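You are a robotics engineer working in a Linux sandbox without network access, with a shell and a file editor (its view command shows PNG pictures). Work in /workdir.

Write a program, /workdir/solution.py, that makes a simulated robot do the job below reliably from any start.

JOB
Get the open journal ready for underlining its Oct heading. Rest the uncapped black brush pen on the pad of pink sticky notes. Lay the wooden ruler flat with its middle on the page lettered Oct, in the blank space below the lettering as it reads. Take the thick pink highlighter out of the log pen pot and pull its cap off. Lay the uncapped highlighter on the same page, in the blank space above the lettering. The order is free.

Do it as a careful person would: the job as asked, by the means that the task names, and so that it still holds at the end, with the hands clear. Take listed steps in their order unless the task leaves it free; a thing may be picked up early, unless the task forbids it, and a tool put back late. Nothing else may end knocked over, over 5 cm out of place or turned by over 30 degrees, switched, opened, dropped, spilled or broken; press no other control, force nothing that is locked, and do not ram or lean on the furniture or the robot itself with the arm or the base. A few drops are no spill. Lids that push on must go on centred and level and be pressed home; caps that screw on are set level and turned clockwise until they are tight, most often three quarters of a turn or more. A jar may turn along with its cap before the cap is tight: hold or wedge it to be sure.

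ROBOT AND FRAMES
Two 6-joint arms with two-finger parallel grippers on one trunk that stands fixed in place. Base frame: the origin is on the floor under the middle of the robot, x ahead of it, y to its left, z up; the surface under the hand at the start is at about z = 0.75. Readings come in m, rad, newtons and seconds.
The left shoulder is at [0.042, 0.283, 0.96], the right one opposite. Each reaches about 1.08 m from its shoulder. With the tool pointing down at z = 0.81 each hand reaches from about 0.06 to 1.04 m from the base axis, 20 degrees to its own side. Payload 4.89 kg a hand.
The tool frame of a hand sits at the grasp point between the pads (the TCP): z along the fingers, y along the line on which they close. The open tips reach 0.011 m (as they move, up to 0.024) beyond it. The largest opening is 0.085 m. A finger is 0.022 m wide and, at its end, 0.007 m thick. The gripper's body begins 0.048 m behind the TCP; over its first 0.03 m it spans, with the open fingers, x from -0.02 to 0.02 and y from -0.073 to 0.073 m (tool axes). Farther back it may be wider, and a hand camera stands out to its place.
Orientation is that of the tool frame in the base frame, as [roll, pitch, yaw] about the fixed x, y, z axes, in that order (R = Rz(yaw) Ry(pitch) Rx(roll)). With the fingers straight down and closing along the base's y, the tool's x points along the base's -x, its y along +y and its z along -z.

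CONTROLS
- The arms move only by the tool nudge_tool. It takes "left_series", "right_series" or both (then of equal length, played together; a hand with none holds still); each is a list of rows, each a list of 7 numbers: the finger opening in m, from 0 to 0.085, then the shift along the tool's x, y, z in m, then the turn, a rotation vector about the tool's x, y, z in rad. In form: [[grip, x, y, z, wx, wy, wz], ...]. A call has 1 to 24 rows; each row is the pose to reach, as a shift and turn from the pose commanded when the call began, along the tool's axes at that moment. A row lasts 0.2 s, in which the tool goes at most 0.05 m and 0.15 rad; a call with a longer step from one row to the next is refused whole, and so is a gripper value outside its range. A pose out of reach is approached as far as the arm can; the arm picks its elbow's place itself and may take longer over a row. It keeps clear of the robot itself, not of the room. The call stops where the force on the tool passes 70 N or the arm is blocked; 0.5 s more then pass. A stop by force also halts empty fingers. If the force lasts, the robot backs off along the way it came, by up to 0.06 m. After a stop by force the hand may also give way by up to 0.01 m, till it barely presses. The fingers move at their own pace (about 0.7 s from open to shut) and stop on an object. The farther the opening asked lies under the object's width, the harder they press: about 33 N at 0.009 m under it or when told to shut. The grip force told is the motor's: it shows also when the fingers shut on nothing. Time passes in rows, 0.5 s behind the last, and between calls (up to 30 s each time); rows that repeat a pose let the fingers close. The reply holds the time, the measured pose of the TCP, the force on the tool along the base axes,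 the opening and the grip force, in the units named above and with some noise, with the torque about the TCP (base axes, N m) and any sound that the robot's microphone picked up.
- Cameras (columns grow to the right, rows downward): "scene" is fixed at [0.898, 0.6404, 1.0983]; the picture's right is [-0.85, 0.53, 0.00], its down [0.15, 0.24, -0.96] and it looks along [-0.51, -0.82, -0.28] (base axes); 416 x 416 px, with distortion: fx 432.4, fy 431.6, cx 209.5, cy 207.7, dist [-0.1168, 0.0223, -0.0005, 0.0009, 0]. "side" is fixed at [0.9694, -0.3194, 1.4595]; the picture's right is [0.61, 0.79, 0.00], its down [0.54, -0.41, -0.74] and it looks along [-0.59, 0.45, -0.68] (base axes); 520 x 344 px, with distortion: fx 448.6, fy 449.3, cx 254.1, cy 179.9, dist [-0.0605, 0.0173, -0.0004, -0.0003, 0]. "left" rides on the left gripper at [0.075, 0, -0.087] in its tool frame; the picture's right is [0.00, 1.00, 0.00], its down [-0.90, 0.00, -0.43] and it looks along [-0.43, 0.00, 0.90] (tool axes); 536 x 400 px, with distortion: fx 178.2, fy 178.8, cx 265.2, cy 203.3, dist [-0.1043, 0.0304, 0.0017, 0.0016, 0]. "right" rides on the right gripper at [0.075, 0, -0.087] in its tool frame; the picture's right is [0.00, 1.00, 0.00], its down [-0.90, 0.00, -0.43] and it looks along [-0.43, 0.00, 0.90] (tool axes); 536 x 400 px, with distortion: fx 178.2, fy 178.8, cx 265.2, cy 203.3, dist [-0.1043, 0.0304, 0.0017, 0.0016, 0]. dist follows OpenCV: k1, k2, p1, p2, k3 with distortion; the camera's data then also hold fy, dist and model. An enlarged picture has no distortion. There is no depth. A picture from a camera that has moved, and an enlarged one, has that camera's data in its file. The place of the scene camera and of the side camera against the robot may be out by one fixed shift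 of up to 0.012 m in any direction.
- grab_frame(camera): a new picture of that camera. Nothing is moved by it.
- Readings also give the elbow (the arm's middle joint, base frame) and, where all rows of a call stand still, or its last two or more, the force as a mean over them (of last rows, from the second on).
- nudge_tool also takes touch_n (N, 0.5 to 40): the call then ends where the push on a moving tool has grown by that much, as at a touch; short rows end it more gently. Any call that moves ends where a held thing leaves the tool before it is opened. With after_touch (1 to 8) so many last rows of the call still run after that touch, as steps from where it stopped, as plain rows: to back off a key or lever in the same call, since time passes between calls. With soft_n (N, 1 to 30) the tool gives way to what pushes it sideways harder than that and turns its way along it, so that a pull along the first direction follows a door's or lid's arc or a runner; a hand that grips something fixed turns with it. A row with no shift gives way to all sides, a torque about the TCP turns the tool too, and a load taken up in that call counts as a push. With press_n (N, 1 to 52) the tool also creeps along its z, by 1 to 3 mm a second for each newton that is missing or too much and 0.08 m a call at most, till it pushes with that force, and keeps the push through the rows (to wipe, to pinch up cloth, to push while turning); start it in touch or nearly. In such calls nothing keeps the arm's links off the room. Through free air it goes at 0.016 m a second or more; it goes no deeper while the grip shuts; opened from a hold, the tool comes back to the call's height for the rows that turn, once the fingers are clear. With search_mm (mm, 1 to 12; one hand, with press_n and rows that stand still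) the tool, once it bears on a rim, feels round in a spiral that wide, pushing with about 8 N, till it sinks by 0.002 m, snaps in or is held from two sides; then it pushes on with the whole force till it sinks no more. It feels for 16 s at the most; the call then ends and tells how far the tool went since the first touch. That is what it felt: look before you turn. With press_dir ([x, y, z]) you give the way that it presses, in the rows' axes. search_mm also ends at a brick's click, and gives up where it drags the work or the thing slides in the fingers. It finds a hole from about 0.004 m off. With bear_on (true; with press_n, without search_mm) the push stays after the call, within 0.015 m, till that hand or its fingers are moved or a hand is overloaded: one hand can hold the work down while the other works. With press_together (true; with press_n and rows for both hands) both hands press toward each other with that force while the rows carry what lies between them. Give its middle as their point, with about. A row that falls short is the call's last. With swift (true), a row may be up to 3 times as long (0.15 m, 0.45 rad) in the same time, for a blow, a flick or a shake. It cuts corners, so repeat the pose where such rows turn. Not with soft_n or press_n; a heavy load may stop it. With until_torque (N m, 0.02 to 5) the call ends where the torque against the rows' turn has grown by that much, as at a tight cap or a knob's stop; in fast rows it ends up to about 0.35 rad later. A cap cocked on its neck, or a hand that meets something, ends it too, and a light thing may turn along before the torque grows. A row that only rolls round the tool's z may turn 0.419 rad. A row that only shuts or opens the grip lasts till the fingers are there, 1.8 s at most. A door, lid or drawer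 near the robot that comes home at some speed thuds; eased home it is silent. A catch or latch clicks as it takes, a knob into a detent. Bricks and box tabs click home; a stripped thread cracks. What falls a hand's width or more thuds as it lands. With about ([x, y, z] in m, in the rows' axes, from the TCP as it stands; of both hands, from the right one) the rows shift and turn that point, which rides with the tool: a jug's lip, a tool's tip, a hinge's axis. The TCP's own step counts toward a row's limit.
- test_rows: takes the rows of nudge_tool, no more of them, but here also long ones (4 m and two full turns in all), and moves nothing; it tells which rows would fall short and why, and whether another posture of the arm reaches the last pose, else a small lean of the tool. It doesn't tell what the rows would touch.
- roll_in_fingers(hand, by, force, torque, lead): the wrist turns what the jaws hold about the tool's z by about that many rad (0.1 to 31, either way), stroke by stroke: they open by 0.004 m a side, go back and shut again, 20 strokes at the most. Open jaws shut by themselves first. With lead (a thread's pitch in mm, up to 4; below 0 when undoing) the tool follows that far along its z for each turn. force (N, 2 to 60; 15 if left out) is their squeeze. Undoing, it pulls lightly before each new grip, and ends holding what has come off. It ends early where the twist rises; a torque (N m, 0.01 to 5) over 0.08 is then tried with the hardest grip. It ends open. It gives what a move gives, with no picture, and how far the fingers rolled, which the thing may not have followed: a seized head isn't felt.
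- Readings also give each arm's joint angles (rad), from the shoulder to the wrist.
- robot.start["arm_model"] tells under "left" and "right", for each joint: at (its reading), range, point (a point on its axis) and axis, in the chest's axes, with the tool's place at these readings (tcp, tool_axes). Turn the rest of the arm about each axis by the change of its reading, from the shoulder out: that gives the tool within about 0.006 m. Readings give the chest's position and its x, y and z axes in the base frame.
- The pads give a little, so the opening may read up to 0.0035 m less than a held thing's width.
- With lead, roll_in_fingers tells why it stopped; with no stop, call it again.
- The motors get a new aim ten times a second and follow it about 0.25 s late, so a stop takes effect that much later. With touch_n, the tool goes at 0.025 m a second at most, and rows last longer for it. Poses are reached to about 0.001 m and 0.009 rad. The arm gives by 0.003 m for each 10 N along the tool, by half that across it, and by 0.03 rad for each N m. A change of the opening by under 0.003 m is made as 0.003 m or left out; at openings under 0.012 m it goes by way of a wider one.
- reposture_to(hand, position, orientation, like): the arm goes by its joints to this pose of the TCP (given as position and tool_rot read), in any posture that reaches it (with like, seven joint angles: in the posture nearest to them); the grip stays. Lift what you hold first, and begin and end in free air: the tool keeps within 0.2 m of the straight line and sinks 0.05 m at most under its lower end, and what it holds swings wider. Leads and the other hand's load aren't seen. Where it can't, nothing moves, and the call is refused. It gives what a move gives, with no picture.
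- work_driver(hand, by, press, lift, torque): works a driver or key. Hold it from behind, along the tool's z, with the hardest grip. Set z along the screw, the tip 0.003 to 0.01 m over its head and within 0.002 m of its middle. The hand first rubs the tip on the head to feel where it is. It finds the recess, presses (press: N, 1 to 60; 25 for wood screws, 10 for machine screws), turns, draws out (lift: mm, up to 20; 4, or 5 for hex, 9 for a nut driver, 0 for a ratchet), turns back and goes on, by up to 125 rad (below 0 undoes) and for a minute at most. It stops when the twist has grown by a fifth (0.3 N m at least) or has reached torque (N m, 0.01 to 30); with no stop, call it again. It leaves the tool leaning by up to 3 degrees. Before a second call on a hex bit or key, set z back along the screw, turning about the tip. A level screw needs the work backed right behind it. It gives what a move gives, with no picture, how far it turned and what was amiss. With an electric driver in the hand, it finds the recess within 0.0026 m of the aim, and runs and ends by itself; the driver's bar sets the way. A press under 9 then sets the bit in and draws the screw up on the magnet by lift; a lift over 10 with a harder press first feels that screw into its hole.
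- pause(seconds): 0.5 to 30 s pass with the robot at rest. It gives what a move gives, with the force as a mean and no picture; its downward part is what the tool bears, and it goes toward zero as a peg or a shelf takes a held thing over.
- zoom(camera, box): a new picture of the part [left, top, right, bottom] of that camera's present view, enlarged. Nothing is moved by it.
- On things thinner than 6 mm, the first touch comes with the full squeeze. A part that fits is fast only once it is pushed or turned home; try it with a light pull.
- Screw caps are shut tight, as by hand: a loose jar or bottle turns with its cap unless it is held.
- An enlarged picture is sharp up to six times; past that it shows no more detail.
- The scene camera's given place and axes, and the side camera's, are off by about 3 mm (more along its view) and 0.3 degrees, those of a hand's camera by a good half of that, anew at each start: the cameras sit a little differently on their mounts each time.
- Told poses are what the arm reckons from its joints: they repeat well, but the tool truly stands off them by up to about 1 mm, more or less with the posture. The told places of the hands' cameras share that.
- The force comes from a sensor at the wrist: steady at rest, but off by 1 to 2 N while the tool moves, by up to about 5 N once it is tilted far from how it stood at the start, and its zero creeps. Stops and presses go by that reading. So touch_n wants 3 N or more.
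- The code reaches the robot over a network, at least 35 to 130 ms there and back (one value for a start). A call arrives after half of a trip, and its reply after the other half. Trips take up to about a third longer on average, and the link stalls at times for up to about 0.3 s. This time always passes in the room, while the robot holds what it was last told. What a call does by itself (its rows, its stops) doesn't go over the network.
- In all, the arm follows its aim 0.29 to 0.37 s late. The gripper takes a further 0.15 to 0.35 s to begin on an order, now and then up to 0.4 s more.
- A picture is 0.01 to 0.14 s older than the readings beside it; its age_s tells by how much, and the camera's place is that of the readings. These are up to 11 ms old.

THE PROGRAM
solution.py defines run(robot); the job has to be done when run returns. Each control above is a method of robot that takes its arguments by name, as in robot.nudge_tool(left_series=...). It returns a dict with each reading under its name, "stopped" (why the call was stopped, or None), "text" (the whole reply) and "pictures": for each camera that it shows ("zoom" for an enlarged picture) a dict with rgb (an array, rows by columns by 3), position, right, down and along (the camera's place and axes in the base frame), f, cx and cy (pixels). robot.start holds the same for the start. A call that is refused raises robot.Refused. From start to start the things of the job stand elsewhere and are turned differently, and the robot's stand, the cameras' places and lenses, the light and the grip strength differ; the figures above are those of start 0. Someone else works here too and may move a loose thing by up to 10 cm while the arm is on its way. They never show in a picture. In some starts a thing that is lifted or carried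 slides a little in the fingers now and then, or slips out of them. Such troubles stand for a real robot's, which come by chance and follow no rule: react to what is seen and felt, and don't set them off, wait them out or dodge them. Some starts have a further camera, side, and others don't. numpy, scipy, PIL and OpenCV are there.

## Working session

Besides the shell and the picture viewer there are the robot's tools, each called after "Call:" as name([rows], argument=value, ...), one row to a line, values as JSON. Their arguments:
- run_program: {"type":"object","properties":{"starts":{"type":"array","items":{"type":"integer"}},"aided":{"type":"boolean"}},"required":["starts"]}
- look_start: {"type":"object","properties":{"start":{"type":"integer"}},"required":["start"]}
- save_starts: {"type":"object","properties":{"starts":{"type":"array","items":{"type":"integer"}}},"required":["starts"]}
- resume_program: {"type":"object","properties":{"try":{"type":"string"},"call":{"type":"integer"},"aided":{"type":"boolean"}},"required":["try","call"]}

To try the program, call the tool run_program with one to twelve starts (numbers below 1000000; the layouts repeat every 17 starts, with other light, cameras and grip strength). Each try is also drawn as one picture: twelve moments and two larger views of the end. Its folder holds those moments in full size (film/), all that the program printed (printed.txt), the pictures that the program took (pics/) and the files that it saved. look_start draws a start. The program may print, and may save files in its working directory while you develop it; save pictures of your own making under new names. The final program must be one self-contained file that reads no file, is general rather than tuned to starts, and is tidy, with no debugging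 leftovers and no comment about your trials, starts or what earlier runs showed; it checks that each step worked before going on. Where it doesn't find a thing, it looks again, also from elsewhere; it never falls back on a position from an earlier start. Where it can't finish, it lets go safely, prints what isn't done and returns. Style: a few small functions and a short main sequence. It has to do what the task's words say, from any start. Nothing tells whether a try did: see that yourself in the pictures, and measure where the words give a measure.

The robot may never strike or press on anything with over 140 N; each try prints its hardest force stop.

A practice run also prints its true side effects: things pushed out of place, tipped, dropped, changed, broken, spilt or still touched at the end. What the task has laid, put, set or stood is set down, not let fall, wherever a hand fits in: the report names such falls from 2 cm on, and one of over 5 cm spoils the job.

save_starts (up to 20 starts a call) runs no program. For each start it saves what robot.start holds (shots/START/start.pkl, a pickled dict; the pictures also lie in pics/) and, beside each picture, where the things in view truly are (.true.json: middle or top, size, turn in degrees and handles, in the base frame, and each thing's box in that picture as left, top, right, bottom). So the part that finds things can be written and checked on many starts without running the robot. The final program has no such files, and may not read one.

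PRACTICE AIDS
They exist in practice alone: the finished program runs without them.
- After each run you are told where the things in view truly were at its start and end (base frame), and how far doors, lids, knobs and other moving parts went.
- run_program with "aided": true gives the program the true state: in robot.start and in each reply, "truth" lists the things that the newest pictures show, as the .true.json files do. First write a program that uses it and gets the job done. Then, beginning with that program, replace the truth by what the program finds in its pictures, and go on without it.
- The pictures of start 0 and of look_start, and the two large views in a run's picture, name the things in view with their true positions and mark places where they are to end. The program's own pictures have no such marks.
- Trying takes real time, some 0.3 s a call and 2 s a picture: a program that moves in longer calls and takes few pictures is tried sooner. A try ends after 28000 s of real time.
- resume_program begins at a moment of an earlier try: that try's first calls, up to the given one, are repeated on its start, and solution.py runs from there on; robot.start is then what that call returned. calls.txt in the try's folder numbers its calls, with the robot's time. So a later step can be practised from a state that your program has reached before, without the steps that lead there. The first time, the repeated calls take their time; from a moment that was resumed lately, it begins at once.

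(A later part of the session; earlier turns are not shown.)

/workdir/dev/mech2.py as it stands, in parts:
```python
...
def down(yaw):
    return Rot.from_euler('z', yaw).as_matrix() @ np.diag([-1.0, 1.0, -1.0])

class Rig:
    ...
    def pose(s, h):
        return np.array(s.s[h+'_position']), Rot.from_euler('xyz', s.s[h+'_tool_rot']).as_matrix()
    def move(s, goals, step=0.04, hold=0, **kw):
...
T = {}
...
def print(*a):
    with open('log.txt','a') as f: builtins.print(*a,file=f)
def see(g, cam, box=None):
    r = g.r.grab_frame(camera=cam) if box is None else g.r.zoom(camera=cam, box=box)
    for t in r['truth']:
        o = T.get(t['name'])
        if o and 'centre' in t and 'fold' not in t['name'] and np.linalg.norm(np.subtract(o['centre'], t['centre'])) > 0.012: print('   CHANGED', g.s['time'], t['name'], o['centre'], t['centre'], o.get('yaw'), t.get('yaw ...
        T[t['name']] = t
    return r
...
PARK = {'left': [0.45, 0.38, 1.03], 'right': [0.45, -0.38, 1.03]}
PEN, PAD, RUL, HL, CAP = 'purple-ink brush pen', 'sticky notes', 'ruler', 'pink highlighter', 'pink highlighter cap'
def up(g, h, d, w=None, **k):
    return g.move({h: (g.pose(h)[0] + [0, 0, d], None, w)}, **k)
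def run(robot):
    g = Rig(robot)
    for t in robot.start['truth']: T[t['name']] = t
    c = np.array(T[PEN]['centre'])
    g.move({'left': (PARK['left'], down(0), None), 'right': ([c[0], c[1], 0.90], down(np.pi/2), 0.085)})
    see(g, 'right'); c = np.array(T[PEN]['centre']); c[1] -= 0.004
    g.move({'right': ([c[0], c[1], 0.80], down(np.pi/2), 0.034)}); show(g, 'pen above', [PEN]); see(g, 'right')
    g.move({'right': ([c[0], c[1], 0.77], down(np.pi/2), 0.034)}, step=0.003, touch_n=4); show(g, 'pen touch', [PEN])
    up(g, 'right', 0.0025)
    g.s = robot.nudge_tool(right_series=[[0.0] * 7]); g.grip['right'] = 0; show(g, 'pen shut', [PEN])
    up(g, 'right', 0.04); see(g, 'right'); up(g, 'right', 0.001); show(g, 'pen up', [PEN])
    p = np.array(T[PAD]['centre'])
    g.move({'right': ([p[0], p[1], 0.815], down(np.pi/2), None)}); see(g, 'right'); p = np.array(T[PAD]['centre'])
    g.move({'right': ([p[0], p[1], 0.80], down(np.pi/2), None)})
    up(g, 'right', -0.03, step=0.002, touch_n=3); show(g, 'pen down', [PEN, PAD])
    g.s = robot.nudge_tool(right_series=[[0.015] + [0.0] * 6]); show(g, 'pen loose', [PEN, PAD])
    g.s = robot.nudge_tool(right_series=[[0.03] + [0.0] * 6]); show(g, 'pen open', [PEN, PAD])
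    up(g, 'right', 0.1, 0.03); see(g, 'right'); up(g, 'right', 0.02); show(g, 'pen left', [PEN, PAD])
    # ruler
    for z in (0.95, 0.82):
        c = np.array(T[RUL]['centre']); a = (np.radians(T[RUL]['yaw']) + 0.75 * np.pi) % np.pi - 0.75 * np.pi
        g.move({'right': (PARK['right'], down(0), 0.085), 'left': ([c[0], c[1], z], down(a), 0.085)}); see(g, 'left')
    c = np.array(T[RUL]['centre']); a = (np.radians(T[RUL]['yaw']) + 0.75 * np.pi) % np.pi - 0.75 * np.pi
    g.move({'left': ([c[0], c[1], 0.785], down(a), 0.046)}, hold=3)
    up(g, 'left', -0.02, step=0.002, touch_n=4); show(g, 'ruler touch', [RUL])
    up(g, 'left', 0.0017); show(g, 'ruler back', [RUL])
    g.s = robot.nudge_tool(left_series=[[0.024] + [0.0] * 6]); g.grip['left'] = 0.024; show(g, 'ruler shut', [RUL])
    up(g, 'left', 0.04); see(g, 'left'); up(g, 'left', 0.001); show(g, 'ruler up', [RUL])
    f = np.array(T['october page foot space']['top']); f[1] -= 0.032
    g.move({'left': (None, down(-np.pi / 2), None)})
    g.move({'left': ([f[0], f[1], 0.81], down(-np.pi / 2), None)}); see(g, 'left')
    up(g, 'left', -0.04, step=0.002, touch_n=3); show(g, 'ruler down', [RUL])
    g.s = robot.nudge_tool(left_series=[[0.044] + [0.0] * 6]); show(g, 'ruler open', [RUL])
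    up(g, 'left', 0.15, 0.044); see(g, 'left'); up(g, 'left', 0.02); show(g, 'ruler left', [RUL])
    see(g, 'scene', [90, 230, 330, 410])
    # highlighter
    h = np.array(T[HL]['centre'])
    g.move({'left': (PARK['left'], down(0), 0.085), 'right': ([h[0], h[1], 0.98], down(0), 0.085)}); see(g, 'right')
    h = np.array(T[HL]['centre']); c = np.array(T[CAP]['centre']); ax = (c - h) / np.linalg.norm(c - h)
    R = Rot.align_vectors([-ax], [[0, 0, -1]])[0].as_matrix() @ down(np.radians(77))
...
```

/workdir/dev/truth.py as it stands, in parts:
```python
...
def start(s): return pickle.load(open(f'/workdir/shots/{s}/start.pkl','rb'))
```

Call:
run_program(starts=[1,2,3,4,5,6,7,8], aided=true)

```text
start 1: the program ran to its end; ended at 112 s after 79 calls; force stops 0; side effects: none; picture: runs/004_start1/film.png
truly, at the start (base frame, m): purple-ink brush pen middle [0.678, -0.008, 0.761], turned -1.0 degrees; sticky notes middle [0.538, -0.153, 0.755], turned -12.0 degrees; ruler middle [0.412, 0.266, 0.751], turned -164.0 degrees; october page foot space top [0.642, 0.08, 0.757], turned -90.0 degrees; pink highlighter middle [0.78, -0.023, 0.818], turned 77.0 degrees; october page heading space top [0.778, 0.08, 0.757], turned -90.0 degrees; macaron sticker middle [0.662, 0.329, 0.759], turned -91.0 degrees; sticker pack end flap middle [0.635, 0.366, 0.759], turned to -0.0 degrees (shut 0.0, open 178.0); coral sunburst sticker middle [0.619, 0.205, 0.766], turned -90.0 degrees; pencil middle [0.66, -0.25, 0.754], turned -12.0 degrees; sticker sheet fold middle [0.641, 0.365, 0.758], turned to 0.9 degrees (shut 0.0, open 70.0); gold tassel middle [0.603, 0.345, 0.751], turned -70.0 degrees; sticker book cover middle [0.67, 0.345, 0.757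], turned to -0.0 degrees (shut 0.0, open 175.0); cheesecake sticker middle [0.657, 0.368, 0.759], turned -94.0 degrees; sticker sheet fold middle [0.672, 0.363, 0.758], turned to 1.7 degrees (shut 0.0, open 70.0); sticker book middle [0.67, 0.345, 0.753], turned -94.0 degrees
truly, at the end (base frame, m): purple-ink brush pen middle [0.539, -0.149, 0.765], turned 0.0 degrees; sticky notes middle [0.538, -0.153, 0.755], turned -12.0 degrees; ruler middle [0.414, 0.258, 0.751], turned -163.0 degrees; october page foot space top [0.642, 0.08, 0.757], turned -90.0 degrees; pink highlighter middle [0.78, 0.079, 0.765], turned 0.0 degrees; october page heading space top [0.778, 0.08, 0.757], turned -90.0 degrees; pink highlighter cap middle [0.802, -0.183, 0.766], turned 0.0 degrees; october page middle [0.705, 0.079, 0.757], turned to -0.0 degrees (shut 0.0, open 178.0); blank page middle [0.705, 0.079, 0.756], turned to -0.0 degrees (shut 0.0, open 178.0); bullet journal middle [0.705, 0.08, 0.753], turned -90.0 degrees; tracker page middle [0.706, 0.155, 0.761], turned to -0.4 degrees (shut 0.0, open 124.0); tracker page fold middle [0.706, 0.167, 0.764], turned to 0.0 degrees (shut 0.0, open 60.0); log pen pot middle [0.798, -0.052, 0.782], turned -90.0 degrees; tracker page fold middle [0.706, 0.191, 0.766], turned to -0.6 degrees (shut 0.0, open 60.0); purple pen cap middle [0.651, -0.162, 0.755], turned 32.0 degrees; pencil middle [0.66, -0.25, 0.754], turned -12.0 degrees
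truly, parts that move: sticker pack end flap turns from 0 (shut) to 178 (open) degrees: -0 at the start, -0 to -0 on the way, -0 at the end; sticker sheet fold turns from 0 (shut) to 70 (open) degrees: 0.9 at the start, 0.9 to 0.9 on the way, 0.9 at the end; sticker book cover turns from 0 (shut) to 175 (open) degrees: -0 at the start, -0 to -0 on the way, -0 at the end; sticker sheet fold turns from 0 (shut) to 70 (open) degrees: 1.7 at the start, 1.7 to 1.7 on the way, 1.7 at the end; october page turns from 0 (shut) to 178 (open) degrees: -0 at the start, -0 to -0 on the way, -0 at the end; tracker page turns from 0 (shut) to 124 (open) degrees: -0.3 at the start, -0.4 to -0.3 on the way, -0.4 at the end; tracker page fold turns from 0 (shut) to 60 (open) degrees: 0 at the start, 0 to 0 on the way, 0 at the end; tracker page fold turns from 0 (shut) to 60 (open) degrees: -0.6 at the start, -0.6 to -0.6 on the way, -0.6 at the end

start 2: the program ran to its end; ended at 102 s after 79 calls; force stops 0; side effects: highlighter pink/cap tipped; picture: runs/004_start2/film.png
truly, at the start (base frame, m): purple-ink brush pen middle [0.628, -0.008, 0.761], turned -1.0 degrees; sticky notes middle [0.441, -0.129, 0.755], turned -113.0 degrees; ruler middle [0.342, 0.201, 0.751], turned -85.0 degrees; october page foot space top [0.592, 0.08, 0.757], turned -90.0 degrees; pink highlighter middle [0.73, -0.023, 0.818], turned 77.0 degrees; october page heading space top [0.728, 0.08, 0.757], turned -90.0 degrees; pink highlighter cap middle [0.725, -0.015, 0.866], turned 77.0 degrees; pencil middle [0.61, -0.25, 0.754], turned -12.0 degrees; purple pen cap middle [0.601, -0.162, 0.755], turned 32.0 degrees; thermal printer design dial middle [0.679, -0.402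, 0.807], turned to -0.0 degrees (shut -45.0, open 45.0); print key middle [0.677, -0.43, 0.802], slid to -0.0 (shut 0.0, open 0.002); log pen pot middle [0.748, -0.052, 0.782], turned -90.0 degrees; thermal printer lid middle [0.749, -0.43, 0.805], turned to -0.0 degrees (shut 0.0, open 105.0); thermal printer middle [0.692, -0.43, 0.778], turned -90.0 degrees; striped planet sticker middle [0.571, 0.179, 0.766], turned -90.0 degrees; gold tassel middle [0.553, 0.345, 0.751], turned -70.0 degrees
truly, at the end (base frame, m): purple-ink brush pen middle [0.441, -0.124, 0.765], turned 0.0 degrees; sticky notes middle [0.442, -0.129, 0.755], turned -113.0 degrees; ruler middle [0.594, 0.046, 0.759], turned -90.0 degrees; october page foot space top [0.592, 0.08, 0.757], turned -90.0 degrees; pink highlighter middle [0.728, 0.081, 0.765], turned 0.0 degrees; october page heading space top [0.728, 0.08, 0.757], turned -90.0 degrees; pink highlighter cap middle [0.718, -0.22, 0.758], turned -131.0 degrees; october page middle [0.655, 0.079, 0.757], turned to -0.0 degrees (shut 0.0, open 178.0); blank page middle [0.655, 0.079, 0.756], turned to -0.0 degrees (shut 0.0, open 178.0); bullet journal middle [0.655, 0.08, 0.753], turned -90.0 degrees; log pen pot middle [0.748, -0.052, 0.782], turned -90.0 degrees; tracker page middle [0.656, 0.156, 0.759], turned to -23.4 degrees (shut 0.0, open 124.0); tracker page fold middle [0.656, 0.168, 0.759], turned to 9.4 degrees (shut 0.0, open 60.0); tracker page fold middle [0.656, 0.193, 0.758], turned to 12.3 degrees (shut 0.0, open 60.0); purple pen cap middle [0.601, -0.162, 0.755], turned 32.0 degrees; pencil middle [0.61, -0.25, 0.754], turned -12.0 degrees
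truly, parts that move: thermal printer design dial turns from -45 (shut) to 45 (open) degrees: -0 at the start, -0 to -0 on the way, -0 at the end; print key slides from 0 (shut) to 2 (open) mm: -0 at the start, -0 to -0 on the way, -0 at the end; thermal printer lid turns from 0 (shut) to 105 (open) degrees: -0 at the start, -0 to -0 on the way, -0 at the end; october page turns from 0 (shut) to 178 (open) degrees: -0 at the start, -0 to -0 on the way, -0 at the end; tracker page turns from 0 (shut) to 124 (open) degrees: -0.3 at the start, -34.5 to -0.3 on the way, -23.4 at the end; tracker page fold turns from 0 (shut) to 60 (open) degrees: 0 at the start, 0 to 0 on the way, 0 at the end; tracker page fold turns from 0 (shut) to 60 (open) degrees: -0.6 at the start, -0.6 to -0.6 on the way, -0.6 at the end; journal cover turns from 179 (shut) to 0 (open) degrees: -0 at the start, -0 to -0 on the way, -0 at the end

start 3: the program ran to its end; ended at 104 s after 80 calls; force stops 0; side effects: ruler was let fall 3 cm into its place; picture: runs/004_start3/film.png
truly, at the start (base frame, m): purple-ink brush pen middle [0.628, -0.008, 0.761], turned -1.0 degrees; sticky notes middle [0.331, -0.365, 0.755], turned -14.0 degrees; ruler middle [0.367, 0.351, 0.751], turned 119.0 degrees; october page foot space top [0.592, 0.08, 0.757], turned -90.0 degrees; pink highlighter middle [0.73, -0.022, 0.818], turned 77.0 degrees; october page heading space top [0.728, 0.08, 0.757], turned -90.0 degrees; striped planet sticker middle [0.571, 0.179, 0.766], turned -90.0 degrees; tracker page fold middle [0.656, 0.231, 0.763], turned to 0.8 degrees (shut 0.0, open 60.0); tracker page fold middle [0.656, 0.191, 0.766], turned to -0.6 degrees (shut 0.0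, open 60.0); tracker page fold middle [0.656, 0.272, 0.759], turned to 0.9 degrees (shut 0.0, open 60.0); earth sticker middle [0.675, 0.246, 0.762], turned -90.0 degrees; purple pen cap middle [0.601, -0.162, 0.755], turned 32.0 degrees; tracker page fold middle [0.656, 0.167, 0.764], turned to 0.0 degrees (shut 0.0, open 60.0); macaron sticker middle [0.612, 0.329, 0.759], turned -91.0 degrees; pencil middle [0.61, -0.25, 0.754], turned -12.0 degrees; journal cover middle [0.655, 0.223, 0.753], turned to -0.0 degrees (shut 179.0, open 0.0)
truly, at the end (base frame, m): purple-ink brush pen middle [0.331, -0.36, 0.765], turned 0.0 degrees; sticky notes middle [0.331, -0.365, 0.755], turned -14.0 degrees; ruler middle [0.367, 0.351, 0.751], turned 118.0 degrees; october page foot space top [0.592, 0.08, 0.757], turned -90.0 degrees; pink highlighter middle [0.728, 0.08, 0.765], turned 0.0 degrees; october page heading space top [0.728, 0.08, 0.757], turned -90.0 degrees; pink highlighter cap middle [0.751, -0.182, 0.766], turned 28.0 degrees; october page middle [0.655, 0.079, 0.757], turned to -0.0 degrees (shut 0.0, open 178.0); blank page middle [0.655, 0.079, 0.756], turned to -0.0 degrees (shut 0.0, open 178.0); bullet journal middle [0.655, 0.08, 0.753], turned -90.0 degrees; tracker page middle [0.656, 0.155, 0.761], turned to -0.4 degrees (shut 0.0, open 124.0); log pen pot middle [0.748, -0.052, 0.782], turned -90.0 degrees; tracker page fold middle [0.656, 0.167, 0.764], turned to 0.0 degrees (shut 0.0, open 60.0); tracker page fold middle [0.656, 0.191, 0.766], turned to -0.6 degrees (shut 0.0, open 60.0); purple pen cap middle [0.601, -0.162, 0.755], turned 32.0 degrees; pencil middle [0.61, -0.25, 0.754], turned -12.0 degrees
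truly, parts that move: tracker page fold turns from 0 (shut) to 60 (open) degrees: 0.8 at the start, 0.8 to 0.9 on the way, 0.9 at the end; tracker page fold turns from 0 (shut) to 60 (open) degrees: -0.6 at the start, -0.6 to -0.6 on the way, -0.6 at the end; tracker page fold turns from 0 (shut) to 60 (open) degrees: 0.9 at the start, 0.9 to 0.9 on the way, 0.9 at the end; tracker page fold turns from 0 (shut) to 60 (open) degrees: 0 at the start, 0 to 0 on the way, 0 at the end; journal cover turns from 179 (shut) to 0 (open) degrees: -0 at the start, -0 to -0 on the way, 0 at the end; october page turns from 0 (shut) to 178 (open) degrees: -0 at the start, -0 to -0 on the way, -0 at the end; tracker page turns from 0 (shut) to 124 (open) degrees: -0.3 at the start, -0.4 to -0.3 on the way, -0.4 at the end; blank page turns from 0 (shut) to 178 (open) degrees: -0 at the start, -0 to -0 on the way, -0 at the end

start 4: the program ran to its end; ended at 107 s after 79 calls; force stops 0; side effects: none; picture: runs/004_start4/film.png
truly, at the start (base frame, m): purple-ink brush pen middle [0.578, -0.008, 0.761], turned -1.0 degrees; sticky notes middle [0.401, -0.338, 0.755], turned 132.0 degrees; ruler middle [0.407, 0.141, 0.751], turned 86.0 degrees; october page foot space top [0.542, 0.08, 0.757], turned -90.0 degrees; pink highlighter middle [0.68, -0.022, 0.818], turned 77.0 degrees; october page heading space top [0.678, 0.08, 0.757], turned -90.0 degrees; pink highlighter cap middle [0.675, -0.015, 0.866], turned 77.0 degrees; tracker page fold middle [0.606, 0.191, 0.766], turned to -0.6 degrees (shut 0.0, open 60.0); tracker page fold middle [0.606, 0.167, 0.764], turned to 0.0 degrees (shut 0.0, open 60.0); striped planet sticker middle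 [0.521, 0.179, 0.766], turned -90.0 degrees; tracker page middle [0.606, 0.155, 0.761], turned to -0.3 degrees (shut 0.0, open 124.0); tracker page fold middle [0.606, 0.231, 0.763], turned to 0.8 degrees (shut 0.0, open 60.0); earth sticker middle [0.625, 0.246, 0.762], turned -90.0 degrees; journal cover middle [0.605, 0.223, 0.753], turned to -0.0 degrees (shut 179.0, open 0.0); tracker page fold middle [0.606, 0.272, 0.759], turned to 0.9 degrees (shut 0.0, open 60.0); october page middle [0.605, 0.079, 0.757], turned to -0.0 degrees (shut 0.0, open 178.0)
truly, at the end (base frame, m): purple-ink brush pen middle [0.402, -0.334, 0.765], turned 1.0 degrees; sticky notes middle [0.402, -0.338, 0.755], turned 132.0 degrees; ruler middle [0.543, 0.048, 0.759], turned 90.0 degrees; october page foot space top [0.542, 0.08, 0.757], turned -90.0 degrees; pink highlighter middle [0.676, 0.08, 0.765], turned 0.0 degrees; october page heading space top [0.678, 0.08, 0.757], turned -90.0 degrees; pink highlighter cap middle [0.701, -0.181, 0.766], turned 0.0 degrees; october page middle [0.605, 0.079, 0.757], turned to -0.0 degrees (shut 0.0, open 178.0); blank page middle [0.605, 0.079, 0.756], turned to -0.0 degrees (shut 0.0, open 178.0); bullet journal middle [0.605, 0.08, 0.753], turned -90.0 degrees; log pen pot middle [0.697, -0.052, 0.782], turned -90.0 degrees; tracker page middle [0.606, 0.156, 0.759], turned to -23.8 degrees (shut 0.0, open 124.0); tracker page fold middle [0.606, 0.168, 0.759], turned to 9.8 degrees (shut 0.0, open 60.0); tracker page fold middle [0.606, 0.193, 0.758], turned to 12.6 degrees (shut 0.0, open 60.0); purple pen cap middle [0.551, -0.162, 0.755], turned 32.0 degrees; pencil middle [0.56, -0.25, 0.754], turned -12.0 degrees
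truly, parts that move: tracker page fold turns from 0 (shut) to 60 (open) degrees: -0.6 at the start, -0.6 to -0.6 on the way, -0.6 at the end; tracker page fold turns from 0 (shut) to 60 (open) degrees: 0 at the start, 0 to 0 on the way, 0 at the end; tracker page turns from 0 (shut) to 124 (open) degrees: -0.3 at the start, -34.5 to -0.3 on the way, -23.8 at the end; tracker page fold turns from 0 (shut) to 60 (open) degrees: 0.8 at the start, 0.8 to 0.8 on the way, 0.8 at the end; journal cover turns from 179 (shut) to 0 (open) degrees: -0 at the start, -0 to -0 on the way, -0 at the end; tracker page fold turns from 0 (shut) to 60 (open) degrees: 0.9 at the start, 0.9 to 0.9 on the way, 0.9 at the end; october page turns from 0 (shut) to 178 (open) degrees: -0 at the start, -0 to -0 on the way, -0 at the end; thermal printer design dial turns from -45 (shut) to 45 (open) degrees: -0 at the start, -0 to -0 on the way, -0 at the end

start 5: the program ran to its end; ended at 105 s after 79 calls; force stops 0; side effects: none; picture: runs/004_start5/film.png
truly, at the start (base frame, m): purple-ink brush pen middle [0.678, 0.042, 0.761], turned -1.0 degrees; sticky notes middle [0.343, -0.089, 0.755], turned 112.0 degrees; ruler middle [0.47, 0.119, 0.751], turned 55.0 degrees; october page foot space top [0.642, 0.13, 0.757], turned -90.0 degrees; pink highlighter middle [0.78, 0.027, 0.818], turned 77.0 degrees; october page heading space top [0.778, 0.13, 0.757], turned -90.0 degrees; striped planet sticker middle [0.621, 0.229, 0.766], turned -90.0 degrees; gold tassel middle [0.603, 0.395, 0.751], turned -70.0 degrees; tracker page fold middle [0.706, 0.241, 0.766], turned to -0.6 degrees (shut 0.0, open 60.0); tracker page fold middle [0.706, 0.281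, 0.763], turned to 0.8 degrees (shut 0.0, open 60.0); macaron sticker middle [0.662, 0.379, 0.759], turned -91.0 degrees; tracker page fold middle [0.706, 0.217, 0.764], turned to 0.0 degrees (shut 0.0, open 60.0); sticker pack end flap middle [0.635, 0.416, 0.759], turned to -0.0 degrees (shut 0.0, open 178.0); tracker page fold middle [0.706, 0.322, 0.759], turned to 0.9 degrees (shut 0.0, open 60.0); journal cover middle [0.705, 0.273, 0.753], turned to -0.0 degrees (shut 179.0, open 0.0); sticker sheet fold middle [0.641, 0.415, 0.758], turned to 0.9 degrees (shut 0.0, open 70.0)
truly, at the end (base frame, m): purple-ink brush pen middle [0.343, -0.085, 0.765], turned 0.0 degrees; sticky notes middle [0.343, -0.089, 0.755], turned 112.0 degrees; ruler middle [0.643, 0.097, 0.759], turned 90.0 degrees; october page foot space top [0.642, 0.13, 0.757], turned -90.0 degrees; pink highlighter middle [0.777, 0.13, 0.765], turned 0.0 degrees; october page heading space top [0.778, 0.13, 0.757], turned -90.0 degrees; pink highlighter cap middle [0.801, -0.132, 0.766], turned 0.0 degrees; october page middle [0.705, 0.129, 0.757], turned to -0.0 degrees (shut 0.0, open 178.0); blank page middle [0.705, 0.129, 0.756], turned to -0.0 degrees (shut 0.0, open 178.0); bullet journal middle [0.705, 0.13, 0.753], turned -90.0 degrees; log pen pot middle [0.798, -0.002, 0.782], turned -90.0 degrees; tracker page middle [0.706, 0.206, 0.759], turned to -23.8 degrees (shut 0.0, open 124.0); tracker page fold middle [0.706, 0.218, 0.759], turned to 9.7 degrees (shut 0.0, open 60.0); tracker page fold middle [0.706, 0.243, 0.758], turned to 12.6 degrees (shut 0.0, open 60.0); purple pen cap middle [0.651, -0.112, 0.755], turned 32.0 degrees; pencil middle [0.66, -0.2, 0.754], turned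 -12.0 degrees
truly, parts that move: tracker page fold turns from 0 (shut) to 60 (open) degrees: -0.6 at the start, -0.6 to -0.6 on the way, -0.6 at the end; tracker page fold turns from 0 (shut) to 60 (open) degrees: 0.8 at the start, 0.8 to 0.8 on the way, 0.8 at the end; tracker page fold turns from 0 (shut) to 60 (open) degrees: 0 at the start, 0 to 0 on the way, 0 at the end; sticker pack end flap turns from 0 (shut) to 178 (open) degrees: -0 at the start, -0 to -0 on the way, -0 at the end; tracker page fold turns from 0 (shut) to 60 (open) degrees: 0.9 at the start, 0.9 to 0.9 on the way, 0.9 at the end; journal cover turns from 179 (shut) to 0 (open) degrees: -0 at the start, -0 to -0 on the way, -0 at the end; sticker sheet fold turns from 0 (shut) to 70 (open) degrees: 0.9 at the start, 0.9 to 0.9 on the way, 0.9 at the end; october page turns from 0 (shut) to 178 (open) degrees: -0 at the start, -0 to -0 on the way, -0 at the end

start 6: the program ran to its end; ended at 108 s after 79 calls; force stops 0; side effects: ruler was let fall 3 cm into its place; picture: runs/004_start6/film.png
truly, at the start (base frame, m): purple-ink brush pen middle [0.628, -0.008, 0.761], turned -1.0 degrees; sticky notes middle [0.333, -0.18, 0.755], turned -140.0 degrees; ruler middle [0.43, 0.084, 0.751], turned -89.0 degrees; october page foot space top [0.592, 0.08, 0.757], turned -90.0 degrees; pink highlighter middle [0.73, -0.023, 0.818], turned 77.0 degrees; october page heading space top [0.728, 0.08, 0.757], turned -90.0 degrees; pink highlighter cap middle [0.725, -0.015, 0.866], turned 77.0 degrees; striped planet sticker middle [0.571, 0.179, 0.766], turned -90.0 degrees; pencil middle [0.61, -0.25, 0.754], turned -12.0 degrees; thermal printer design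 dial middle [0.679, -0.402, 0.807], turned to -0.0 degrees (shut -45.0, open 45.0); purple pen cap middle [0.601, -0.162, 0.755], turned 32.0 degrees; print key middle [0.677, -0.43, 0.802], slid to -0.0 (shut 0.0, open 0.002); tracker page fold middle [0.656, 0.191, 0.766], turned to -0.6 degrees (shut 0.0, open 60.0); tracker page fold middle [0.656, 0.167, 0.764], turned to 0.0 degrees (shut 0.0, open 60.0); tracker page fold middle [0.656, 0.231, 0.763], turned to 0.8 degrees (shut 0.0, open 60.0); tracker page middle [0.656, 0.155, 0.761], turned to -0.3 degrees (shut 0.0, open 124.0)
truly, at the end (base frame, m): purple-ink brush pen middle [0.332, -0.176, 0.765], turned 1.0 degrees; sticky notes middle [0.332, -0.18, 0.755], turned -140.0 degrees; ruler middle [0.562, 0.054, 0.759], turned -93.0 degrees; october page foot space top [0.592, 0.08, 0.757], turned -90.0 degrees; pink highlighter middle [0.735, 0.081, 0.765], turned 0.0 degrees; october page heading space top [0.728, 0.08, 0.757], turned -90.0 degrees; pink highlighter cap middle [0.751, -0.182, 0.766], turned 0.0 degrees; october page middle [0.655, 0.079, 0.757], turned to -0.0 degrees (shut 0.0, open 178.0); blank page middle [0.655, 0.079, 0.756], turned to -0.0 degrees (shut 0.0, open 178.0); bullet journal middle [0.655, 0.08, 0.753], turned -90.0 degrees; tracker page middle [0.656, 0.156, 0.758], turned to -25.5 degrees (shut 0.0, open 124.0); log pen pot middle [0.748, -0.052, 0.782], turned -90.0 degrees; tracker page fold middle [0.656, 0.168, 0.758], turned to 11.2 degrees (shut 0.0, open 60.0); tracker page fold middle [0.656, 0.193, 0.757], turned to 13.5 degrees (shut 0.0, open 60.0); purple pen cap middle [0.601, -0.162, 0.755], turned 32.0 degrees; journal cover middle [0.655, 0.223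, 0.753], turned to -0.0 degrees (shut 179.0, open 0.0)
truly, parts that move: thermal printer design dial turns from -45 (shut) to 45 (open) degrees: -0 at the start, -0 to -0 on the way, -0 at the end; print key slides from 0 (shut) to 2 (open) mm: -0 at the start, -0 to -0 on the way, -0 at the end; tracker page fold turns from 0 (shut) to 60 (open) degrees: -0.6 at the start, -0.6 to -0.6 on the way, -0.6 at the end; tracker page fold turns from 0 (shut) to 60 (open) degrees: 0 at the start, 0 to 0 on the way, 0 at the end; tracker page fold turns from 0 (shut) to 60 (open) degrees: 0.8 at the start, 0.8 to 0.8 on the way, 0.8 at the end; tracker page turns from 0 (shut) to 124 (open) degrees: -0.3 at the start, -34.5 to -0.3 on the way, -25.5 at the end; october page turns from 0 (shut) to 178 (open) degrees: -0 at the start, -0 to -0 on the way, -0 at the end; journal cover turns from 179 (shut) to 0 (open) degrees: -0 at the start, -0 to -0 on the way, -0 at the end

start 7: the program ran to its end; ended at 104 s after 80 calls; force stops 0; side effects: none; picture: runs/004_start7/film.png
truly, at the start (base frame, m): purple-ink brush pen middle [0.628, 0.042, 0.761], turned -1.0 degrees; sticky notes middle [0.384, -0.28, 0.755], turned 175.0 degrees; ruler middle [0.402, 0.128, 0.751], turned -113.0 degrees; october page foot space top [0.592, 0.13, 0.757], turned -90.0 degrees; pink highlighter middle [0.73, 0.027, 0.818], turned 77.0 degrees; october page heading space top [0.728, 0.13, 0.757], turned -90.0 degrees; striped planet sticker middle [0.571, 0.229, 0.766], turned -90.0 degrees; tracker page fold middle [0.656, 0.241, 0.766], turned to -0.6 degrees (shut 0.0, open 60.0); tracker page fold middle [0.656, 0.217, 0.764], turned to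 0.0 degrees (shut 0.0, open 60.0); tracker page fold middle [0.656, 0.281, 0.763], turned to 0.8 degrees (shut 0.0, open 60.0); tracker page middle [0.656, 0.205, 0.761], turned to -0.3 degrees (shut 0.0, open 124.0); pink highlighter cap middle [0.725, 0.035, 0.866], turned 77.0 degrees; earth sticker middle [0.675, 0.296, 0.762], turned -90.0 degrees; thermal printer design dial middle [0.679, -0.352, 0.807], turned to -0.0 degrees (shut -45.0, open 45.0); journal cover middle [0.655, 0.273, 0.753], turned to -0.0 degrees (shut 179.0, open 0.0); tracker page fold middle [0.656, 0.322, 0.759], turned to 0.9 degrees (shut 0.0, open 60.0)
truly, at the end (base frame, m): purple-ink brush pen middle [0.385, -0.276, 0.765], turned 0.0 degrees; sticky notes middle [0.383, -0.28, 0.755], turned 175.0 degrees; ruler middle [0.592, 0.099, 0.759], turned -90.0 degrees; october page foot space top [0.592, 0.13, 0.757], turned -90.0 degrees; pink highlighter middle [0.728, 0.13, 0.765], turned 0.0 degrees; october page heading space top [0.728, 0.13, 0.757], turned -90.0 degrees; pink highlighter cap middle [0.752, -0.133, 0.766], turned 0.0 degrees; october page middle [0.655, 0.129, 0.757], turned to -0.0 degrees (shut 0.0, open 178.0); blank page middle [0.655, 0.129, 0.756], turned to -0.0 degrees (shut 0.0, open 178.0); bullet journal middle [0.655, 0.13, 0.753], turned -90.0 degrees; log pen pot middle [0.747, -0.002, 0.782], turned -90.0 degrees; tracker page middle [0.656, 0.206, 0.759], turned to -24.1 degrees (shut 0.0, open 124.0); tracker page fold middle [0.656, 0.218, 0.758], turned to 10.1 degrees (shut 0.0, open 60.0); tracker page fold middle [0.656, 0.243, 0.757], turned to 12.8 degrees (shut 0.0, open 60.0); purple pen cap middle [0.601, -0.112, 0.755], turned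 32.0 degrees; journal cover middle [0.655, 0.273, 0.753], turned to -0.0 degrees (shut 179.0, open 0.0)
truly, parts that move: tracker page fold turns from 0 (shut) to 60 (open) degrees: -0.6 at the start, -0.6 to -0.6 on the way, -0.6 at the end; tracker page fold turns from 0 (shut) to 60 (open) degrees: 0 at the start, 0 to 0 on the way, 0 at the end; tracker page fold turns from 0 (shut) to 60 (open) degrees: 0.8 at the start, 0.8 to 0.8 on the way, 0.8 at the end; tracker page turns from 0 (shut) to 124 (open) degrees: -0.3 at the start, -34.5 to -0.3 on the way, -24.1 at the end; thermal printer design dial turns from -45 (shut) to 45 (open) degrees: -0 at the start, -0 to -0 on the way, -0 at the end; journal cover turns from 179 (shut) to 0 (open) degrees: -0 at the start, -0 to -0 on the way, -0 at the end; tracker page fold turns from 0 (shut) to 60 (open) degrees: 0.9 at the start, 0.9 to 0.9 on the way, 0.9 at the end; october page turns from 0 (shut) to 178 (open) degrees: -0 at the start, -0 to -0 on the way, -0 at the end

start 8: the program ran to its end; ended at 106 s after 79 calls; force stops 0; side effects: none; picture: runs/004_start8/film.png
truly, at the start (base frame, m): purple-ink brush pen middle [0.628, -0.008, 0.761], turned -1.0 degrees; sticky notes middle [0.358, -0.04, 0.755], turned 114.0 degrees; ruler middle [0.392, 0.165, 0.751], turned -122.0 degrees; october page foot space top [0.592, 0.08, 0.757], turned -90.0 degrees; pink highlighter middle [0.73, -0.023, 0.818], turned 77.0 degrees; october page heading space top [0.728, 0.08, 0.757], turned -90.0 degrees; thermal printer design dial middle [0.679, -0.402, 0.807], turned to -0.0 degrees (shut -45.0, open 45.0); pencil middle [0.61, -0.25, 0.754], turned -12.0 degrees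; tracker page fold middle [0.656, 0.231, 0.763], turned to 0.8 degrees (shut 0.0, open 60.0); striped planet sticker middle [0.571, 0.179, 0.766], turned -90.0 degrees; tracker page fold middle [0.656, 0.191, 0.766], turned to -0.6 degrees (shut 0.0, open 60.0); earth sticker middle [0.675, 0.246, 0.762], turned -90.0 degrees; tracker page fold middle [0.656, 0.272, 0.759], turned to 0.9 degrees (shut 0.0, open 60.0); tracker page fold middle [0.656, 0.167, 0.764], turned to 0.0 degrees (shut 0.0, open 60.0); journal cover middle [0.655, 0.223, 0.753], turned to -0.0 degrees (shut 179.0, open 0.0); macaron sticker middle [0.612, 0.329, 0.759], turned -91.0 degrees
truly, at the end (base frame, m): purple-ink brush pen middle [0.359, -0.036, 0.765], turned 0.0 degrees; sticky notes middle [0.358, -0.04, 0.755], turned 114.0 degrees; ruler middle [0.592, 0.048, 0.759], turned -90.0 degrees; october page foot space top [0.592, 0.08, 0.757], turned -90.0 degrees; pink highlighter middle [0.726, 0.081, 0.765], turned 0.0 degrees; october page heading space top [0.728, 0.08, 0.757], turned -90.0 degrees; pink highlighter cap middle [0.751, -0.182, 0.766], turned 0.0 degrees; october page middle [0.655, 0.079, 0.757], turned to -0.0 degrees (shut 0.0, open 178.0); blank page middle [0.655, 0.079, 0.756], turned to -0.0 degrees (shut 0.0, open 178.0); bullet journal middle [0.655, 0.08, 0.753], turned -90.0 degrees; log pen pot middle [0.748, -0.052, 0.782], turned -90.0 degrees; tracker page middle [0.656, 0.156, 0.759], turned to -24.1 degrees (shut 0.0, open 124.0); tracker page fold middle [0.656, 0.168, 0.758], turned to 9.8 degrees (shut 0.0, open 60.0); tracker page fold middle [0.656, 0.193, 0.757], turned to 13.2 degrees (shut 0.0, open 60.0); purple pen cap middle [0.601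, -0.162, 0.755], turned 32.0 degrees; pencil middle [0.61, -0.25, 0.754], turned -12.0 degrees
truly, parts that move: thermal printer design dial turns from -45 (shut) to 45 (open) degrees: -0 at the start, -0 to -0 on the way, -0 at the end; tracker page fold turns from 0 (shut) to 60 (open) degrees: 0.8 at the start, 0.8 to 0.8 on the way, 0.8 at the end; tracker page fold turns from 0 (shut) to 60 (open) degrees: -0.6 at the start, -0.6 to -0.6 on the way, -0.6 at the end; tracker page fold turns from 0 (shut) to 60 (open) degrees: 0.9 at the start, 0.9 to 0.9 on the way, 0.9 at the end; tracker page fold turns from 0 (shut) to 60 (open) degrees: 0 at the start, 0 to 0 on the way, 0 at the end; journal cover turns from 179 (shut) to 0 (open) degrees: -0 at the start, -0 to -0 on the way, -0 at the end; october page turns from 0 (shut) to 178 (open) degrees: -0 at the start, -0 to -0 on the way, -0 at the end; tracker page turns from 0 (shut) to 124 (open) degrees: -0.3 at the start, -34.5 to -0.3 on the way, -24.1 at the end
```

```bash
cd /workdir; F='s/stopped in row.*tool got/TOUCH/'; for s in 1 3 6; do echo == $s; sed -e "$F" runs/004_start$s/log.txt | grep -i ruler | sed -e 's/| R.*\] [0-9.]* [0-9.]* /|/' | cut -c1-150 | head -14; done; echo == 2; sed -e "$F" runs/004_start2/log.txt | grep -A40 '^barrel' | grep -v 'highlighter \[' | cut -c1-170; grep -H CHANGED runs/004_start*/log.txt | grep -v -e highl -e 'brush pen' | cut -c9-130;  grep -H "^pull " runs/004_start*/log.txt | awk '{print $1,$9,$10,$11}' | tr '\n' ' ' | sed 's/runs.004_//g; s/.log.txt:pull//g'
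```

```text
== 1
ruler touch 33.4 TOUCH | L [0.4127, 0.2661, 0.7715] [0.0, -0.2, 1.1] 0.0465 0.1 |[]
       ruler [0.412, 0.266, 0.751] -164.0 0 [0.75, 0.753]
ruler back 34.3 None | L [0.4127, 0.2662, 0.7727] [-0.1, -0.2, 0.4] 0.0465 0.1 |[]
       ruler [0.412, 0.266, 0.751] -164.0 0 [0.75, 0.753]
ruler shut 35.7 None | L [0.4127, 0.266, 0.7739] [-0.1, 0.5, 2.8] 0.034 33.8 |[]
       ruler [0.412, 0.266, 0.752] -164.0 0 [0.75, 0.753]
ruler up 37.6 None | L [0.4122, 0.2664, 0.79] [-0.2, 0.0, -0.2] 0.0244 0.0 |[]
       ruler [0.414, 0.258, 0.751] -163.0 0 [0.75, 0.753]
ruler down 47.9 TOUCH | L [0.642, 0.0485, 0.7808] [-0.3, -0.1, 1.5] 0.0244 0.0 |[]
       ruler [0.414, 0.258, 0.751] -163.0 0 [0.75, 0.753]
ruler open 49.2 None | L [0.642, 0.0485, 0.7807] [0.0, -0.1, 0.4] 0.0446 0.0 |[]
       ruler [0.414, 0.258, 0.751] -163.0 0 [0.75, 0.753]
ruler left 51.8 None | L [0.6421, 0.0486, 0.9503] [-0.2, 0.1, -0.5] 0.0446 0.0 |[]
       ruler [0.414, 0.258, 0.751] -163.0 0 [0.75, 0.753]
== 3
ruler touch 32.5 TOUCH | L [0.3675, 0.351, 0.7717] [0.1, 0.1, 0.3] 0.0465 0.5 |[]
       ruler [0.367, 0.351, 0.751] 119.0 0 [0.75, 0.753]
ruler back 33.4 None | L [0.3677, 0.351, 0.7733] [-0.5, 0.0, 0.0] 0.0465 0.0 |[]
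       ruler [0.367, 0.351, 0.751] 119.0 0 [0.75, 0.753]
ruler shut 34.8 None | L [0.3677, 0.351, 0.7735] [-0.9, 0.0, 2.6] 0.034 29.4 |[]
       ruler [0.367, 0.351, 0.752] 119.0 0 [0.75, 0.753]
ruler up 37.0 None | L [0.3674, 0.351, 0.8139] [0.2, 0.1, -0.3] 0.0245 0.1 |[]
       ruler [0.367, 0.351, 0.751] 118.0 0 [0.75, 0.753]
ruler down 45.2 TOUCH | L [0.5935, 0.0484, 0.7809] [0.1, 0.8, 0.8] 0.0245 0.0 |[]
       ruler [0.367, 0.351, 0.751] 118.0 0 [0.75, 0.753]
ruler open 46.5 None | L [0.5935, 0.0485, 0.7809] [-0.2, 0.5, 0.1] 0.0445 0.1 |[]
       ruler [0.367, 0.351, 0.751] 118.0 0 [0.75, 0.753]
ruler left 48.9 None | L [0.5928, 0.0488, 0.9508] [-0.7, -0.1, -0.7] 0.0445 0.1 |[]
       ruler [0.367, 0.351, 0.751] 118.0 0 [0.75, 0.753]
== 6
ruler touch 34.0 TOUCH | L [0.4302, 0.0841, 0.7715] [-0.6, 0.1, -0.1] 0.0465 0.0 |[]
       ruler [0.43, 0.084, 0.751] -89.0 0 [0.75, 0.753]
ruler back 34.9 None | L [0.4301, 0.0843, 0.7731] [-0.7, 0.0, 0.0] 0.0465 0.1 |[]
       ruler [0.43, 0.084, 0.751] -89.0 0 [0.75, 0.753]
ruler shut 36.5 None | L [0.4302, 0.0843, 0.7732] [-0.2, -0.1, 0.1] 0.0341 31.2 |[]
       ruler [0.43, 0.084, 0.752] -89.0 0 [0.75, 0.753]
   CHANGED 37.6 ruler [0.43, 0.084, 0.751] [0.431, 0.084, 0.792] -89.0 -89.0
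ruler up 38.7 None | L [0.4305, 0.0842, 0.8142] [-0.6, 0.6, -0.7] 0.0341 31.1 |[]
       ruler [0.431, 0.084, 0.792] -89.0 0 [0.791, 0.794]
   CHANGED 41.4 ruler [0.431, 0.084, 0.792] [0.562, 0.054, 0.76] -89.0 -93.0
ruler down 45.3 TOUCH | L [0.592, 0.0489, 0.784] [-0.3, -0.1, 1.2] 0.0245 0.2 |[]
       ruler [0.562, 0.054, 0.759] -93.0 0 [0.756, 0.761]
ruler open 46.9 None | L [0.592, 0.0489, 0.784] [-0.3, 0.0, 0.3] 0.0443 0.1 |[]
       ruler [0.562, 0.054, 0.759] -93.0 1 [0.756, 0.762]
== 2
barrel shut 67.7 None | L [0.5201, 0.0098, 0.8602] [-0.5, 0.0, -2.5] 0.0164 32.6 | R [0.5203, -0.0451, 0.8955] [0.4, -1.9, -0.5] 0.0172 32.2 []
       pink highlighter cap [0.52, -0.034, 0.884] -1.0 45 [0.867, 0.902]
pull 68.8 None | L [0.5198, 0.0085, 0.8615] [-0.7, -5.3, 0.8] 0.0164 33.0 | R [0.52, -0.0469, 0.8968] [0.4, 3.8, -4.7] 0.0172 32.4 []
       pink highlighter cap [0.52, -0.035, 0.886] -1.0 45 [0.868, 0.903]
pull 69.9 None | L [0.5196, 0.0068, 0.8629] [-0.8, -9.5, 4.2] 0.0164 33.2 | R [0.5199, -0.048, 0.8985] [0.3, 7.1, -8.5] 0.0172 32.8 []
       pink highlighter cap [0.52, -0.037, 0.887] -1.0 45 [0.87, 0.905]
pull 71.0 None | L [0.5201, 0.0099, 0.8601] [-0.6, -0.4, -3.0] 0.0164 32.9 | R [0.5203, -0.0538, 0.9042] [0.1, -2.1, -0.9] 0.0172 33.1 [('heard', 'pop')]
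       pink highlighter cap [0.52, -0.042, 0.893] -1.0 45 [0.875, 0.91]
pulled 72.2 None | L [0.5201, 0.0098, 0.8601] [-0.7, -0.1, -2.8] 0.0164 33.0 | R [0.5206, -0.0753, 0.9254] [-0.1, -1.6, -1.1] 0.0172 32.4 []
       pink highlighter cap [0.52, -0.064, 0.914] -1.0 45 [0.897, 0.932]
   CHANGED 72.2 pink highlighter cap [0.52, -0.034, 0.884] [0.52, -0.064, 0.914] -1.0 -1.0
   CHANGED 76.1 pink highlighter cap [0.52, -0.064, 0.914] [0.72, -0.217, 0.758] -1.0 -131.0
hl down 79.2 TOUCH | L [0.728, 0.0795, 0.7812] [0.3, 0.0, 0.8] 0.0156 32.7 | R [0.7498, -0.1821, 0.7999] [-0.4, -0.4, 0.2] 0.0 18.8 []
hl loose 80.4 None | L [0.728, 0.0795, 0.7812] [-0.1, 0.3, 0.2] 0.0204 0.0 | R [0.7498, -0.1821, 0.7999] [-0.2, -0.3, 0.0] 0.0 19.1 []
hl open 81.7 None | L [0.728, 0.0795, 0.7812] [0.1, 0.1, 0.2] 0.0404 0.0 | R [0.7498, -0.1821, 0.7999] [-0.4, -0.3, 0.2] 0.0 19.3 []
cap down 86.8 TOUCH | L [0.7281, 0.0794, 0.901] [-0.2, 0.3, -0.1] 0.0404 0.0 | R [0.7502, -0.1819, 0.7739] [-0.2, -1.3, 1.3] 0.0 18.4 []
       pink highlighter cap [0.718, -0.22, 0.758] -131.0 90 [0.745, 0.771]
cap open 88.3 None | L [0.7282, 0.0794, 0.901] [-0.4, 0.2, -0.1] 0.0404 0.1 | R [0.7502, -0.1819, 0.7738] [0.0, 0.1, 0.3] 0.04 0.0 []
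       pink highlighter cap [0.718, -0.22, 0.758] -131.0 90 [0.745, 0.771]
end 101.8 None | L [0.7281, 0.0794, 0.901] [-0.2, -0.4, 0.0] 0.0404 0.0 | R [0.75, -0.1821, 0.8942] [0.0, -0.3, 0.1] 0.04 0.0 []
       purple-ink brush pen [0.441, -0.124, 0.765] 0.0 90 [0.759, 0.772]
       ruler [0.594, 0.046, 0.759] -90.0 1 [0.755, 0.763]
       pink highlighter cap [0.718, -0.22, 0.758] -131.0 90 [0.745, 0.771]
_start2/log.txt:   CHANGED 34.4 ruler [0.342, 0.201, 0.751] [0.342, 0.201, 0.792] -85.0 -85.0
_start2/log.txt:   CHANGED 38.5 ruler [0.342, 0.201, 0.792] [0.591, 0.046, 0.787] -85.0 -90.0
_start2/log.txt:   CHANGED 45.3 ruler [0.591, 0.046, 0.787] [0.594, 0.046, 0.759] -90.0 -90.0
_start4/log.txt:   CHANGED 37.3 ruler [0.407, 0.141, 0.751] [0.407, 0.141, 0.791] 86.0 86.0
_start4/log.txt:   CHANGED 41.0 ruler [0.407, 0.141, 0.791] [0.542, 0.048, 0.789] 86.0 90.0
_start4/log.txt:   CHANGED 48.4 ruler [0.542, 0.048, 0.789] [0.543, 0.048, 0.759] 90.0 90.0
_start5/log.txt:   CHANGED 36.3 ruler [0.47, 0.119, 0.751] [0.47, 0.119, 0.792] 55.0 55.0
_start5/log.txt:   CHANGED 40.5 ruler [0.47, 0.119, 0.792] [0.642, 0.097, 0.789] 55.0 90.0
_start5/log.txt:   CHANGED 47.4 ruler [0.642, 0.097, 0.789] [0.643, 0.097, 0.759] 90.0 90.0
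_start6/log.txt:   CHANGED 37.6 ruler [0.43, 0.084, 0.751] [0.431, 0.084, 0.792] -89.0 -89.0
_start6/log.txt:   CHANGED 41.4 ruler [0.431, 0.084, 0.792] [0.562, 0.054, 0.76] -89.0 -93.0
_start7/log.txt:   CHANGED 36.7 ruler [0.402, 0.128, 0.751] [0.402, 0.128, 0.792] -113.0 -113.0
_start7/log.txt:   CHANGED 40.6 ruler [0.402, 0.128, 0.792] [0.592, 0.099, 0.788] -113.0 -90.0
_start7/log.txt:   CHANGED 47.6 ruler [0.592, 0.099, 0.788] [0.592, 0.099, 0.759] -90.0 -90.0
_start8/log.txt:   CHANGED 37.0 ruler [0.392, 0.165, 0.751] [0.392, 0.165, 0.791] -122.0 -122.0
_start8/log.txt:   CHANGED 41.5 ruler [0.392, 0.165, 0.791] [0.592, 0.048, 0.788] -122.0 -90.0
_start8/log.txt:   CHANGED 48.5 ruler [0.592, 0.048, 0.788] [0.592, 0.048, 0.759] -90.0 -90.0
start1 [1.6, -4.4, 4.9] start1 [1.0, -8.5, 8.1] start1 [0.4, -1.2, 1.8] start2 [-0.7, -5.3, 0.8] start2 [-0.8, -9.5, 4.2] start2 [-0.6, -0.4, -3.0] start3 [0.0, -1.3, 1.8] start3 [-0.1, -5.4, 5.6] start3 [-1.0, -8.7, 8.9] start3 [1.8, 1.8, -1.3] start4 [2.7, -3.8, 5.5] start4 [1.6, -8.3, 9.0] start4 [0.4, -0.5, 1.9] start5 [-1.4, -5.0, 2.7] start5 [-3.0, -9.3, 6.3] start5 [-0.2, -1.1, -0.7] start6 [3.2, -3.9, 3.9] start6 [2.3, -8.4, 8.1] start6 [2.9, -0.2, 1.1] start7 [-0.6, -3.8, 4.0] start7 [-0.6, -9.0, 8.0] start7 [-1.4, -12.3, 11.2] start7 [0.9, -0.5, 0.5] start8 [-3.1, -2.8, 4.6] start8 [-4.0, -7.6, 8.8] start8 [-0.5, 1.1, 1.0] 
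```

```bash
cd /workdir; python3 - <<'E'
s=open('dev/mech2.py').read()
s=s[:s.index('def run(')]
open('dev/head.py','w').write(s)
s+='''
def run(robot):
    g = Rig(robot)
    for t in robot.start['truth']: T[t['name']] = t
    for i, w in enumerate((0.024, 0.032, 0.024, 0.032, 0.0, 0.029)):
        c = np.array(T[RUL]['centre']); a = (np.radians(T[RUL]['yaw']) + 0.75 * np.pi) % np.pi - 0.75 * np.pi
        g.move({'right': (PARK['right'], down(0), 0.085), 'left': ([c[0], c[1], 0.83], down(a), 0.046)}); see(g, 'left')
        c = np.array(T[RUL]['centre']); a = (np.radians(T[RUL]['yaw']) + 0.75 * np.pi) % np.pi - 0.75 * np.pi
        g.move({'left': ([c[0], c[1], 0.785], down(a), 0.046)}, hold=3)
        up(g, 'left', -0.02, step=0.002, touch_n=4); z0 = g.pose('left')[0][2]
        up(g, 'left', 0.0012)
        g.s = robot.nudge_tool(left_series=[[w] + [0.0] * 6]); g.grip['left'] = w
        out = [w, z0, g.s['left_position'][2], g.s['left_force'][2], g.s['left_gripper_force']]
        def note():
            t = [t for t in g.s['truth'] if t['name'] == RUL]
            out.append((g.s['left_gripper_width'], round(1000 * (g.s['left_position'][2] - t[0]['centre'][2]), 1), t[0]['tilt']) if t else g.s['left_gripper_width'])
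            if g.s['stopped']: out.append(g.s['stopped'])
        up(g, 'left', 0.04); note()
        if i == 1: see(g, 'left', [220, 160, 310, 250])
        for k in range(4):
            g.move({'left': (g.pose('left')[0] + [0, -0.1 * (-1) ** k, 0], down(a + 0.5 * (1 - k % 2)), None)}); note()
        g.s = robot.pause(seconds=15); note()
        print(*out)
        up(g, 'left', -0.045, step=0.003, touch_n=3)
        g.s = robot.nudge_tool(left_series=[[0.046] + [0.0] * 6]); g.grip['left'] = 0.046
        up(g, 'left', 0.03)
    e = c + 0.156 * np.array([np.cos(a), np.sin(a), 0])
    R = down(a) @ Rot.from_euler('y', -0.7).as_matrix()
    al = R @ [-0.43, 0, 0.903]
    g.move({'left': (e - 0.17 * al - R @ [0.075, 0, -0.087], R, 0.085)})
    see(g, 'left', [220, 170, 310, 236])
'''
open('solution.py','w').write(s)
E
```

```text
(no output)
```

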